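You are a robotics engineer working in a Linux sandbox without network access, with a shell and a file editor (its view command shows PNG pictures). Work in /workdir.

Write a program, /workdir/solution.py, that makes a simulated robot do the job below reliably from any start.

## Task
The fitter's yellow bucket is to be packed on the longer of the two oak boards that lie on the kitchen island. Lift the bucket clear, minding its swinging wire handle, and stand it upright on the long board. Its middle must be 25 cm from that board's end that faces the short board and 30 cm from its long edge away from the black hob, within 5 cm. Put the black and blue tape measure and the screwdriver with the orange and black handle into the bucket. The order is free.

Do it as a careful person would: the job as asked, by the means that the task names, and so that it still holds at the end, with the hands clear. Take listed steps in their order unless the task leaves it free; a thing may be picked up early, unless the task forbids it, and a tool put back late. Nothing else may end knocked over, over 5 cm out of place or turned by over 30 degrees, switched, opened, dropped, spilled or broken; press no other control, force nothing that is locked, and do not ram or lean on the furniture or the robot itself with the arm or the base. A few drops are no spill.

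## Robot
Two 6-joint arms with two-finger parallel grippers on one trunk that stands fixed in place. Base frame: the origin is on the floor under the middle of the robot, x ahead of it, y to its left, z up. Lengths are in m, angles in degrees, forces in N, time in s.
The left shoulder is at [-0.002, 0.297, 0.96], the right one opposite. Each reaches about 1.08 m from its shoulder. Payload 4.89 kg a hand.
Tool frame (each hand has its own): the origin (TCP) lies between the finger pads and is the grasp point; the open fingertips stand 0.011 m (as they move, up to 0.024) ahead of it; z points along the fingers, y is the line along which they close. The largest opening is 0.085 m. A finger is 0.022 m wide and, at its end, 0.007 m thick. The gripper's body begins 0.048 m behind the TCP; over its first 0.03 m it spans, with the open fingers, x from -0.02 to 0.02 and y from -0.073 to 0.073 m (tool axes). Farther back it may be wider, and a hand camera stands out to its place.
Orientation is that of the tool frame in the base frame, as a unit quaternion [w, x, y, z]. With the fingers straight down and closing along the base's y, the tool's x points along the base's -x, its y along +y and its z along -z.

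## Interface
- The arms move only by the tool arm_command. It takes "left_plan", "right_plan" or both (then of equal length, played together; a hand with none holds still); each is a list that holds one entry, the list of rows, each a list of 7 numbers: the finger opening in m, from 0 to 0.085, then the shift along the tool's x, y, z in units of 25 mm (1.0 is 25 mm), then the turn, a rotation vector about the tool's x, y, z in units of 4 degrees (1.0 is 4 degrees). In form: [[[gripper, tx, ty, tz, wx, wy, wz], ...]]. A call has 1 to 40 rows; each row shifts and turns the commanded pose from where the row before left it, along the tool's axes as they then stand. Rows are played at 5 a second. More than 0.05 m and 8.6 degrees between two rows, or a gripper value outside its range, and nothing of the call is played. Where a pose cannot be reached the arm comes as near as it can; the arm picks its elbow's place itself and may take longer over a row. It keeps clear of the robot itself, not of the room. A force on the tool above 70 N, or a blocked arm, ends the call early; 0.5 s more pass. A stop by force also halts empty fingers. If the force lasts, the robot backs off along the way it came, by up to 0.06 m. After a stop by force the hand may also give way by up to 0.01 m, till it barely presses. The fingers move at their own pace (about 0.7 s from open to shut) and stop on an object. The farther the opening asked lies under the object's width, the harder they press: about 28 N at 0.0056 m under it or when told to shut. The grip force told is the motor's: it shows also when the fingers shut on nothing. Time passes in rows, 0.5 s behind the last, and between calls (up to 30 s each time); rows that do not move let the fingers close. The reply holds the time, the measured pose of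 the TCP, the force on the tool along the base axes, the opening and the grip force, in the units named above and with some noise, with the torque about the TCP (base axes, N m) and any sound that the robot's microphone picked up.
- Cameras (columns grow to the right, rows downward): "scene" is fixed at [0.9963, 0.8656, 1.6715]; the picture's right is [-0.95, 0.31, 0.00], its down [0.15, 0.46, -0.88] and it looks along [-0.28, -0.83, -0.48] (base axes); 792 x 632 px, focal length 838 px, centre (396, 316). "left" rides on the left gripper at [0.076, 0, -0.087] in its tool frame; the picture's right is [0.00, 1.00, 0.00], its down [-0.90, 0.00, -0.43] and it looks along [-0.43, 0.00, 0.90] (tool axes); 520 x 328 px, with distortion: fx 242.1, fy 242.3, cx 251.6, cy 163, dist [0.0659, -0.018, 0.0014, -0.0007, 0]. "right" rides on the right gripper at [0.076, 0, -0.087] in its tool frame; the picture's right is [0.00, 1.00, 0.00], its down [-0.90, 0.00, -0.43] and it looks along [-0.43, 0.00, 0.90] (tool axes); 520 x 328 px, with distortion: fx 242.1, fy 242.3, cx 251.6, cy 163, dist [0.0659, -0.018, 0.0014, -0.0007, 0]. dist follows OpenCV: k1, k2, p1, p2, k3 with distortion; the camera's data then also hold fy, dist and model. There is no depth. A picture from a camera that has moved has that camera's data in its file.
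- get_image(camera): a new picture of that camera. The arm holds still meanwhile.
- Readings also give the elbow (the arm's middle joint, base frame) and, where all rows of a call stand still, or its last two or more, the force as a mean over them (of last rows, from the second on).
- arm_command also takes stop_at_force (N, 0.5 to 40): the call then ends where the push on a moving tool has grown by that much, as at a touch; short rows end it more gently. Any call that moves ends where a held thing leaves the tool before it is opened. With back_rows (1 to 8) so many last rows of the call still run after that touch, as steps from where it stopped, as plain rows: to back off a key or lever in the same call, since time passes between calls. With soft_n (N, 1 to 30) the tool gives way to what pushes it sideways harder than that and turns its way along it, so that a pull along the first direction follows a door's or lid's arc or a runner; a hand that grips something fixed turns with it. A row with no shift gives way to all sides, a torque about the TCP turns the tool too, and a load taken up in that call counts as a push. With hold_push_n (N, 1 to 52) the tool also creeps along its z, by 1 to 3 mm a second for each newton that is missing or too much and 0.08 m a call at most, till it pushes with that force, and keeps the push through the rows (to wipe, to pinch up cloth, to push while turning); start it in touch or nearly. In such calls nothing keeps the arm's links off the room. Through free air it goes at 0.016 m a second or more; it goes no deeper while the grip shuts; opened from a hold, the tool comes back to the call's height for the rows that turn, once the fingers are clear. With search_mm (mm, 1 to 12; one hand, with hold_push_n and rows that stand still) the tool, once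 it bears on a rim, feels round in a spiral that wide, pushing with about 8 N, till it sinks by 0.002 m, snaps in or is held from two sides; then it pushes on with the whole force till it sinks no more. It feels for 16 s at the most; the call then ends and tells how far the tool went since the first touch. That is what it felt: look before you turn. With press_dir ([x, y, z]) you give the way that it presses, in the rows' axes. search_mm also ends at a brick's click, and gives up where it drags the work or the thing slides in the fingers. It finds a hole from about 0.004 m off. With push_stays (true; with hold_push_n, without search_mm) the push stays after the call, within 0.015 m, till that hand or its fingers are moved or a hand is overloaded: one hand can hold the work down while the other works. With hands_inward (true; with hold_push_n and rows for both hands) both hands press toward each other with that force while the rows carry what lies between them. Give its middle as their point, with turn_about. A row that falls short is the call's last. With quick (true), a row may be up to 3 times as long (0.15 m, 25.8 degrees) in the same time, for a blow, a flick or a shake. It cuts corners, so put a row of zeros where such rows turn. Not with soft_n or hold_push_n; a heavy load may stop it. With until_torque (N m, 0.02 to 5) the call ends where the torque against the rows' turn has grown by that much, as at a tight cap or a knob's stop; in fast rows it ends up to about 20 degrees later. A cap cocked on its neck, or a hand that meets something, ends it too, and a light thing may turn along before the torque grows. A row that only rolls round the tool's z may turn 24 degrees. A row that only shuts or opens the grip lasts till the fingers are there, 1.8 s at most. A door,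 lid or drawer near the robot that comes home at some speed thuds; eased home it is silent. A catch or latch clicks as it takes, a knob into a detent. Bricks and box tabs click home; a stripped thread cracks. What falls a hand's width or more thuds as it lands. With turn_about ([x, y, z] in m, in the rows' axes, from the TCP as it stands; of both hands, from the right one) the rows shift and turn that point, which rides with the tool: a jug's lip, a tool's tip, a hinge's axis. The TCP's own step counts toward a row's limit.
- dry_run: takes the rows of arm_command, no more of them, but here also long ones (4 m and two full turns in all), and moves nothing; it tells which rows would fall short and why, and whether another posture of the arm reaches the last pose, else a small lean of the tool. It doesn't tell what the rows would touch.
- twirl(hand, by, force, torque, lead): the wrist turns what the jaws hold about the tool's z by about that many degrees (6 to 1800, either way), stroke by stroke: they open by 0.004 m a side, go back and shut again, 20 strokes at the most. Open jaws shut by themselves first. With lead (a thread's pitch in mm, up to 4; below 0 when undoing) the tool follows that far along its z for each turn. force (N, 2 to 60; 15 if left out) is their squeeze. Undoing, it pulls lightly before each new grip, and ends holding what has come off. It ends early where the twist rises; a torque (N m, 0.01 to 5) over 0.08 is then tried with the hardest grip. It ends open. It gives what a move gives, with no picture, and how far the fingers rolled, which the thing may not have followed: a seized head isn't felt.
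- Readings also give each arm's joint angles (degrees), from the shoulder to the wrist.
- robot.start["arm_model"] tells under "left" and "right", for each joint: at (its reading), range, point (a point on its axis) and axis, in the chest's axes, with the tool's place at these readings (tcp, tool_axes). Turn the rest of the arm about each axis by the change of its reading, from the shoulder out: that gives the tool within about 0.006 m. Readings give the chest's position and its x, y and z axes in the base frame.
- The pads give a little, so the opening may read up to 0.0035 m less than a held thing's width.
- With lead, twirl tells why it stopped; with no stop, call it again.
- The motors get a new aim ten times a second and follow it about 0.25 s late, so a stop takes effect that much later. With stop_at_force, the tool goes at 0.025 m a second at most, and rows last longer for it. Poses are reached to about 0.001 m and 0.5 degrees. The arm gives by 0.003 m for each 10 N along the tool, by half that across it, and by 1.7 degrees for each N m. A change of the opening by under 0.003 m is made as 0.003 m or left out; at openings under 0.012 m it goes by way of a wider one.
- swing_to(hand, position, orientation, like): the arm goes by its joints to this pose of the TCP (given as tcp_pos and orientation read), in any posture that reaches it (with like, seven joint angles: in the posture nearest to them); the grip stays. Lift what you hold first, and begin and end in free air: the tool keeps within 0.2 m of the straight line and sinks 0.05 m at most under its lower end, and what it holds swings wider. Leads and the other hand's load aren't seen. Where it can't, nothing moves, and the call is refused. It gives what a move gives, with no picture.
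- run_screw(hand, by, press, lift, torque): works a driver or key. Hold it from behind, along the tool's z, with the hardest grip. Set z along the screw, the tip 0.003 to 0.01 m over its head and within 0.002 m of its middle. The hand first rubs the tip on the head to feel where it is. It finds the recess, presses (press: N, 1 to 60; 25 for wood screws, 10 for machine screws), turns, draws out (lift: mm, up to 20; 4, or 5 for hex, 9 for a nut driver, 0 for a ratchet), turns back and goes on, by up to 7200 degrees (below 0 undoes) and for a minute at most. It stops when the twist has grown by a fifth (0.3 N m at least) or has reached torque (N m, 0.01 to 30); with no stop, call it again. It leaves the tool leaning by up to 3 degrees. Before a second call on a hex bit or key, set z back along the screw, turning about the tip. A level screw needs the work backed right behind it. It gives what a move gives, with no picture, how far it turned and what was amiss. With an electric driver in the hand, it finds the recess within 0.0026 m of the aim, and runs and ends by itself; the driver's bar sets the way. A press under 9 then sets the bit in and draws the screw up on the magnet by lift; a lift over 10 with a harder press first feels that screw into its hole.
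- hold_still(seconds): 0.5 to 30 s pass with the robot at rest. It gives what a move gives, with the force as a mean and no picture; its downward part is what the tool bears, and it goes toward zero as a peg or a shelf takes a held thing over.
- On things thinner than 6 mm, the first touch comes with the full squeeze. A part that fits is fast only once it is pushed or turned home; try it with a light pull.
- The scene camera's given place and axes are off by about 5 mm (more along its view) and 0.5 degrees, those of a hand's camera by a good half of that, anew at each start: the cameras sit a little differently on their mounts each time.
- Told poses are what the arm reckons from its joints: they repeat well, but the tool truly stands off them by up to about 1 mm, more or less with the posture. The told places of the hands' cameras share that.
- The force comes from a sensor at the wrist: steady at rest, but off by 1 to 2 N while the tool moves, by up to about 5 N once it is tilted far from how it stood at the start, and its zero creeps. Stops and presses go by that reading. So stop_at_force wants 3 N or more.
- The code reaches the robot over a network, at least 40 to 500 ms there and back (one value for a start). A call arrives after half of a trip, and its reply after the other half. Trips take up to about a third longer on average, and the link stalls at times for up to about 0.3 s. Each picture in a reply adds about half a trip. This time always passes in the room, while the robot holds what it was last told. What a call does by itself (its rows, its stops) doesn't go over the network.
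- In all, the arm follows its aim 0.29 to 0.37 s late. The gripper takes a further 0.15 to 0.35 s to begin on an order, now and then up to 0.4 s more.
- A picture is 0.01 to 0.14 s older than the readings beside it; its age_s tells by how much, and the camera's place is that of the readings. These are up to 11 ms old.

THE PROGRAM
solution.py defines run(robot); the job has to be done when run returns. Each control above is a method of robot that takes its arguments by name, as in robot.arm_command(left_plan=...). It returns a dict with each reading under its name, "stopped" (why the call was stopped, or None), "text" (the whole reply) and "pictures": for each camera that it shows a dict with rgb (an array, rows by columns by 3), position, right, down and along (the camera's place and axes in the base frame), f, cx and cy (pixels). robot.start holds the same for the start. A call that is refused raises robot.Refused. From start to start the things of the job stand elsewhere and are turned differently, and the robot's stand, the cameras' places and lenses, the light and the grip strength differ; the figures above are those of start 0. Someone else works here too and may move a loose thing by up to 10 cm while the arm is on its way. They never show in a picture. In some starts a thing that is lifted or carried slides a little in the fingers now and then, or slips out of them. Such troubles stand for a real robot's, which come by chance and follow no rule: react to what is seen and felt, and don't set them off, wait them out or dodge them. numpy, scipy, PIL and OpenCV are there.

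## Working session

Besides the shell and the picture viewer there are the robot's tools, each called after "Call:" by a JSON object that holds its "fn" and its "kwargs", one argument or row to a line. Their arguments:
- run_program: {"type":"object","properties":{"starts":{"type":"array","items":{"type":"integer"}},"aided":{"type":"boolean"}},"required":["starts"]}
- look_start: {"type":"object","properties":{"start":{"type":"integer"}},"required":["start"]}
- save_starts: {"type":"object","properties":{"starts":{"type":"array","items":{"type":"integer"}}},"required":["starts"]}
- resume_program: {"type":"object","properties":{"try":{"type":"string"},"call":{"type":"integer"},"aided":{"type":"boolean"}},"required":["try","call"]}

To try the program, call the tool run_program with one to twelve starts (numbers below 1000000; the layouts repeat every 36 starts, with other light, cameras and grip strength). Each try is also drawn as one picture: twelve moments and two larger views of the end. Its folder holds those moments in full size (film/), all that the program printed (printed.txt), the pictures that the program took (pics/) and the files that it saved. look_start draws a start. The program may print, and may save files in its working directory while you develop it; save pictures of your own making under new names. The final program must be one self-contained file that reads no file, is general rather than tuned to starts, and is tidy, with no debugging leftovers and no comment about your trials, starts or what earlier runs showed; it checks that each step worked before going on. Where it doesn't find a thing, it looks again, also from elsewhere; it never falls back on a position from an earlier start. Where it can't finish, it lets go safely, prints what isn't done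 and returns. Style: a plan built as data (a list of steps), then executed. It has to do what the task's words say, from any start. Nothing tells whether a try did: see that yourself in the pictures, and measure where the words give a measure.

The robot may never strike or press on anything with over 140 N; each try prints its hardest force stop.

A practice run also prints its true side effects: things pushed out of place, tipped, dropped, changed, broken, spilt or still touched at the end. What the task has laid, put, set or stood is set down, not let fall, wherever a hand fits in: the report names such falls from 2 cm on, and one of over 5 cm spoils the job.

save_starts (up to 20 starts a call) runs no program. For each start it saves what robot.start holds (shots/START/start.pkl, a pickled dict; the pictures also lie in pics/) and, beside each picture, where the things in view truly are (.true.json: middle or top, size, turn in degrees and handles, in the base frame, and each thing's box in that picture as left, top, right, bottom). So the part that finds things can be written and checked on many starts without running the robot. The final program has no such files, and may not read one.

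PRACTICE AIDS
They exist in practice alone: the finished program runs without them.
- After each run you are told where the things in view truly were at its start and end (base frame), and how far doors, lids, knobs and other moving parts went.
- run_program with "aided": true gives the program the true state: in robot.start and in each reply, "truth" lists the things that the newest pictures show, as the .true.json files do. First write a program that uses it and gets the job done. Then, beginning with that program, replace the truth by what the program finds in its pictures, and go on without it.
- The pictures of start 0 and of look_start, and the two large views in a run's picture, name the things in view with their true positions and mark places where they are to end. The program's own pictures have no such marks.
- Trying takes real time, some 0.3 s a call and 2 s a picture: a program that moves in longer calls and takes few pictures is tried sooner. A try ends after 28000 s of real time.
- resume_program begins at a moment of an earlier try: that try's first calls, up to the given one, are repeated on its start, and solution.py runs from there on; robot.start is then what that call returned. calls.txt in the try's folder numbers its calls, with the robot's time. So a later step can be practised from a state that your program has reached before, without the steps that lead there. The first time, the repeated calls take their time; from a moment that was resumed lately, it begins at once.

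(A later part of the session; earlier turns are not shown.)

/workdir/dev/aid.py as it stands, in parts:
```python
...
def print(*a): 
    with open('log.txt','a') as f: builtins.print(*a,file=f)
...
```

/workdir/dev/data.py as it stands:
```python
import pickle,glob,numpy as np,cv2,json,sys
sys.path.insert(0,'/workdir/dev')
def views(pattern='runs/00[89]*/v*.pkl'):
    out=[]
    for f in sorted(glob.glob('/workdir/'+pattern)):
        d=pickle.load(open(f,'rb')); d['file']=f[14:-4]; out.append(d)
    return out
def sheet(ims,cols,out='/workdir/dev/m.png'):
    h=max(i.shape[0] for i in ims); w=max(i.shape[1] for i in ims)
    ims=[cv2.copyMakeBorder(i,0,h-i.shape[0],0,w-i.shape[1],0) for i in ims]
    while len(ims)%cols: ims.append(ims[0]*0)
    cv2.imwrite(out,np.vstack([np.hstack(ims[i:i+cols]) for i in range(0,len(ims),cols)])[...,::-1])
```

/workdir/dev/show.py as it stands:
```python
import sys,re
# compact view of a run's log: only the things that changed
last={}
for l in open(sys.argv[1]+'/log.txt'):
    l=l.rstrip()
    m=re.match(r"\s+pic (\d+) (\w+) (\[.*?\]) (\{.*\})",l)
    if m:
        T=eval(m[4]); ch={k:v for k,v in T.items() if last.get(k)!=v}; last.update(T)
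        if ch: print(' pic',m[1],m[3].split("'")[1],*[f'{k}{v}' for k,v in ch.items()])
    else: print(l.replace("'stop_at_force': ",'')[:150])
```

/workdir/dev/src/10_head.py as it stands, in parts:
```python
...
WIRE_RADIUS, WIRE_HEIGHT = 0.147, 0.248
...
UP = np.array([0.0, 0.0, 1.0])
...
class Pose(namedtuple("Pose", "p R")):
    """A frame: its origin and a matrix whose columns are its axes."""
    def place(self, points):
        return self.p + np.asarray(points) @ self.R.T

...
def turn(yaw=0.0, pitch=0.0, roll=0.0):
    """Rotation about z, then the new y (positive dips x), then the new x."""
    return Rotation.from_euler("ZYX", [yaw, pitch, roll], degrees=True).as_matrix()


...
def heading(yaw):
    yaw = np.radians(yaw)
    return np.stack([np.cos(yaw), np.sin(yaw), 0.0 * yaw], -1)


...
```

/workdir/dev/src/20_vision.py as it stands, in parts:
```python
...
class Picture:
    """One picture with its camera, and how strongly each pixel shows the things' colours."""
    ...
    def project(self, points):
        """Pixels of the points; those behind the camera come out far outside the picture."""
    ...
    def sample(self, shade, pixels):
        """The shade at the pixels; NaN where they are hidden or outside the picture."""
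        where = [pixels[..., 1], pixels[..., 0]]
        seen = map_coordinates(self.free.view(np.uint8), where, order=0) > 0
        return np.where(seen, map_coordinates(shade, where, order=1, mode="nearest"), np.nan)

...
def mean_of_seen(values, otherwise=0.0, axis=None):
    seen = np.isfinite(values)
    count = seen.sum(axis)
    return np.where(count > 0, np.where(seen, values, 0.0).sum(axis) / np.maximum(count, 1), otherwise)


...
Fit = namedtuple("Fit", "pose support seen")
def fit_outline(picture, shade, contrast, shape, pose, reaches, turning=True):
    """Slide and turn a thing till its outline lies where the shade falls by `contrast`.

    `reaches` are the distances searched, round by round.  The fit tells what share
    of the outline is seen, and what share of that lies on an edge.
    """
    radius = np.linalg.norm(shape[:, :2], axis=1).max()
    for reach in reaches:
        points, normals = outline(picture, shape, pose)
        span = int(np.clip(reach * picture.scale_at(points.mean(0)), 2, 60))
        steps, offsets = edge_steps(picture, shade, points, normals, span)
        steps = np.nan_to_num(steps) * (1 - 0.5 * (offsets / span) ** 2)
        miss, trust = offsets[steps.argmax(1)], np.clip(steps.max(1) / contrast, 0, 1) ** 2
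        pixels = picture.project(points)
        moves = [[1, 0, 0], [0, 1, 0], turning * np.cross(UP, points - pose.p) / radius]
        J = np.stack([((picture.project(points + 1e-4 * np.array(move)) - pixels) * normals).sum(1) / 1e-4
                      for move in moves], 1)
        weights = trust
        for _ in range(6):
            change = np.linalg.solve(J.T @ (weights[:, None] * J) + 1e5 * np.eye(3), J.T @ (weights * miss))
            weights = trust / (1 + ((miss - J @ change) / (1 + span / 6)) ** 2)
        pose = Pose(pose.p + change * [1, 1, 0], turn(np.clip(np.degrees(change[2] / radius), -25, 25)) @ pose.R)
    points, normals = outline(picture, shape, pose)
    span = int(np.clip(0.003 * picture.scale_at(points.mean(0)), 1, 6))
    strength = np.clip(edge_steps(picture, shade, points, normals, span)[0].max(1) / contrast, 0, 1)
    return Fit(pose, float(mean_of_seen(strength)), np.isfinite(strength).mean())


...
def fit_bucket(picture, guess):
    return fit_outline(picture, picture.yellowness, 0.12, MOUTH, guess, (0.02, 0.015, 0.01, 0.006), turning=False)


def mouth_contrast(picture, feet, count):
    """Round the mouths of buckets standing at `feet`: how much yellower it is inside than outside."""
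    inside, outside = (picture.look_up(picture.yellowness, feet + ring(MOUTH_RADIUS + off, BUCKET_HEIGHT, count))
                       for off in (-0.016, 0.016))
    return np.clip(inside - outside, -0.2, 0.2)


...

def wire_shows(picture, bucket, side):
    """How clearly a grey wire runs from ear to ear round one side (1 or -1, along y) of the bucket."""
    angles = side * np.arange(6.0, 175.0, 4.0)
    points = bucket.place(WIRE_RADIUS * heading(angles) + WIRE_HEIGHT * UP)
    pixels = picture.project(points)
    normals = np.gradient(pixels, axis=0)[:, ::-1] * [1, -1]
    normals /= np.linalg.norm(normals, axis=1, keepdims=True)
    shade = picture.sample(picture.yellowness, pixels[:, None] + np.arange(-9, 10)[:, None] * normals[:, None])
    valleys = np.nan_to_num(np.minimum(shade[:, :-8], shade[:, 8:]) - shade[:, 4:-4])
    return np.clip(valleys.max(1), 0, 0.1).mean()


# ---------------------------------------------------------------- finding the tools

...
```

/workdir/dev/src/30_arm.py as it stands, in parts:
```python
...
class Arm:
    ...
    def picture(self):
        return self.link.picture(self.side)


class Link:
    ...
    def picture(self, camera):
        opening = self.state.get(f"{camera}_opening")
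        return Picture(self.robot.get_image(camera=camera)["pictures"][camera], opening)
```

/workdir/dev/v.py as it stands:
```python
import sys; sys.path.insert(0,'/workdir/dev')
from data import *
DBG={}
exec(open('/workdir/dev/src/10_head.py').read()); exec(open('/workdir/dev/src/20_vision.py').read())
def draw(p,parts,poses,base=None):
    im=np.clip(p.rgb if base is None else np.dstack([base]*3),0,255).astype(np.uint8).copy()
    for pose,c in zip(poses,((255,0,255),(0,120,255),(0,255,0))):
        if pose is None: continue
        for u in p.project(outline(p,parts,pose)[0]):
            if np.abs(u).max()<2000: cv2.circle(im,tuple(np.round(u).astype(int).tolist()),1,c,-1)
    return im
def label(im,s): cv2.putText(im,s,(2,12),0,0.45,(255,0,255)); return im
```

View /workdir/dev/m.png

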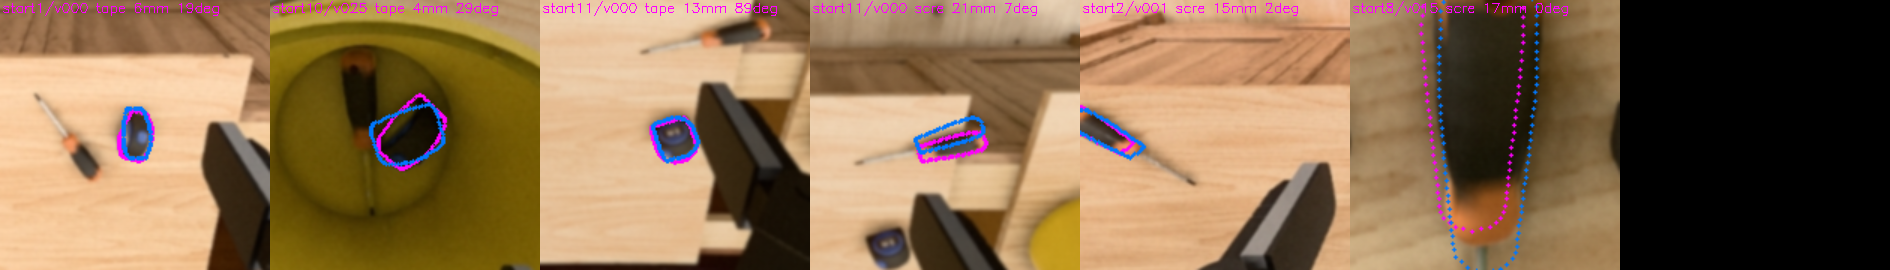

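```bash
cd /workdir && python3 - <<'E'
s=open('dev/src/20_vision.py').read()
s=s.replace('''    return Fit(pose, float(mean_of_seen(strength)), np.isfinite(strength).mean())''','''    sides = np.floor(np.arctan2(normals[:, 1], normals[:, 0]) / (np.pi / 4))
    by_side = np.array([mean_of_seen(strength[sides == side], np.nan) for side in np.unique(sides)])
    return Fit(pose, float(mean_of_seen(strength) + mean_of_seen(by_side)) / 2, np.isfinite(strength).mean())''')
a=s.index('def wire_shows('); b=s.index('# ---------------------------------------------------------------- finding the tools')
s=s[:a]+'''def wire_shows(picture, bucket, side):
    """The share of the way from ear to ear, round one side of the bucket (1 or -1 in y), that shows grey wire."""
    pixels = picture.project(bucket.place(WIRE_RADIUS * heading(side * np.arange(6.0, 175.0, 4.0)) + WIRE_HEIGHT * UP))
    normals = np.gradient(pixels, axis=0)[:, ::-1] * [1, -1]
    normals /= np.linalg.norm(normals, axis=1, keepdims=True)
    shade = picture.sample(picture.yellowness, pixels[:, None] + np.arange(-10, 11)[:, None] * normals[:, None])
    light = picture.sample(picture.darkness, pixels[:, None] + np.arange(-5, 6)[:, None] * normals[:, None]) < 0.8
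    beside, wire = np.minimum(shade[:, :-10], shade[:, 10:]), shade[:, 5:-5]
    return (light & (wire < 0.65 * beside) & (wire < beside - 0.03)).any(1).mean()


'''+s[b:]
open('dev/src/20_vision.py','w').write(s)
E
python3 dev/t_tools.py | head -5; python3 dev/t_bucket.py | grep -v yaw | cut -c1-150
python3 - <<'E'
exec(open('/workdir/dev/v.py').read())
o=[]
for d in views():
    t=d['truth'].get('bucket'); who=[w for w in d['who'][1:] if w not in('picture','view')][0]
    if not t or who!='locate_bucket': continue
    p=Picture(d['pic'],d['opening']); f=fit_bucket(p,Pose(np.r_[t['centre'][:2],0.904],turn(t['yaw'])))
    o.append(f"{d['file'][-3:]}:{wire_shows(p,f.pose,-1):.2f}/{wire_shows(p,f.pose,1):.2f}")
print(*sorted(o))
o=[];w=[]; rng=np.random.default_rng(0)
for d in views():
    t=d['truth'].get('bucket')
    if not t or 'take_bucket' not in d['who'] or d['opening']>0.07: continue
    p=Picture(d['pic'],d['opening']); c=np.r_[t['centre'][:2],0.904]
    g=lambda c:float(mean_of_seen(mouth_contrast(p,c,180)))
    o.append(min(g(c+0.006*heading(a)) for a in range(0,360,45))); w+=[g(c+r*heading(a)) for a in range(0,360,20) for r in (0.05,0.08)]
print(np.sort(o).round(2),np.percentile(w,[50,75,90,95,100]).round(2))
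E
python3 dev/show.py runs/009_start11 | tail -8; python3 dev/show.py runs/009_start2 | tail -6
```

```text
14.869920015335083 6
('screwdriver', 'bucket') 21 miss 2 [2.5 4.8 5.3] [1.9 3.8 3.9] [0.67 0.89 1.   0.98 2.22 0.02]
('screwdriver', 'far') 21 miss 0 [ 4.8  7.7 21. ] [1.3 5.5 6.8] [0.82 0.82 0.81 0.72 1.47 0.29]
('screwdriver', 'near') 40 miss 0 [ 3.5  6.8 17.4] [0.4 1.  2. ] [0.7  0.78 0.88 0.95 2.34 0.12]
('screwdriver', 'partial') 39 miss 34 [ 4.3 12.  15.4] [0.4 4.5 6.1] [0.68 0.85 0.5  0.71 1.9  0.18]
6.793704509735107
locate_bucket 35 err [3.7 6.6 9.2] support [0.85 0.88 0.98] seen 1.0 wrong: 35 support max 0.53 search [3.7 6.7 9.3] 009_start12/v024 009_start1/v013
take_bucket0.09 17 err [ 4.4  9.7 13.3] support [0.79 0.89 0.98] seen 0.21 wrong: 13 support max 0.37 search [ 6.9 13.2 13.4] 009_start2/v010 009_star
take_bucket0.06 15 err [15.1 26.4 33.7] support [0.47 0.57 0.7 ] seen 0.08 wrong: 15 support max 0.75 search [ 28.7  75.1 125.5] 009_start1/v023 008_s
pack 14 err [2.4 5.7 6.8] support [0.98 0.99 1.  ] seen 0.4 wrong: 14 support max 0.29 search [2.4 5.7 6.8] 009_start12/v020 009_start1/v016
look_into_bucket 21 err [2.9 6.6 7.3] support [0.89 0.97 1.  ] seen 0.38 wrong: 21 support max 0.37 search [3.  6.6 7.3] 009_start12/v017 009_start4/v
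002:0.23/0.00 002:0.23/0.00 002:0.26/0.00 002:0.28/0.00 002:0.28/0.00 002:0.30/0.00 002:0.35/0.00 002:0.35/0.00 002:0.40/0.00 002:0.44/0.00 011:0.23/0.00 011:0.37/0.00 012:0.00/0.00 012:0.00/0.00 012:0.00/0.00 012:0.00/0.00 012:0.00/0.00 013:0.23/0.00 013:0.35/0.00 013:0.37/0.00 013:0.42/0.00 013:0.47/0.00 014:0.00/0.00 014:0.00/0.00 014:0.00/0.00 015:0.28/0.00 015:0.35/0.00 015:0.35/0.00 024:0.19/0.00 024:0.26/0.00 024:0.33/0.00 024:0.35/0.00 024:0.35/0.00 026:0.21/0.00 026:0.26/0.00
[0.08 0.09 0.1  0.1  0.12 0.13 0.13 0.14 0.14 0.16 0.18 0.19 0.2  0.2
 0.2 ] [0.01 0.07 0.15 0.19 0.2 ]
 pic 0 <module> bucket([0.8, 0.34, 1.036], 0.0, 0, [0.904, 1.169]) tape m([0.801, -0.034, 0.937], -69.0, 1, [0.904, 0.971]) cross ([0.611, -0.006, 0.919], -75.0, 0, [0.904, 0.935])
== lay_aside ['tape measure']
  t 21.7 right [0.8016, -0.0337, 0.9587] F [-0.5, -0.3, 0.7] M [0.05, -0.07, 0.01] w 0.0852 {5}
  t 23.8 right [0.8016, -0.0337, 0.9583] F [-0.8, -0.4, 0.6] M [0.12, -0.04, 0.01] w 0.032 {}
  t 25.4 right [0.8012, -0.0339, 1.0086] F [-0.1, -0.3, -0.1] M [0.05, 0.0, -0.02] w 0.0 {} stopped in row 5 (right hand): the held thing left the too
 pic 14 view bucket([0.668, -0.188, 1.036], 23.0, 0, [0.904, 1.169])
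== <lambda> []
== pack ['screwdriver']
  t 160.0 right [0.6812, -0.471, 0.932] F [-0.2, -0.2, 0.8] M [0.05, -0.04, -0.01] w 0.0853 {5}
  t 163.1 right [0.6811, -0.471, 0.9321] F [-0.7, -0.4, 1.3] M [0.09, -0.09, -0.01] w 0.0336 {}
  t 166.2 right [0.6814, -0.4709, 0.9828] F [0.0, -0.7, 0.3] M [0.11, -0.02, -0.03] w 0.0 {} stopped in row 1 (right hand): the held thing left the to
```

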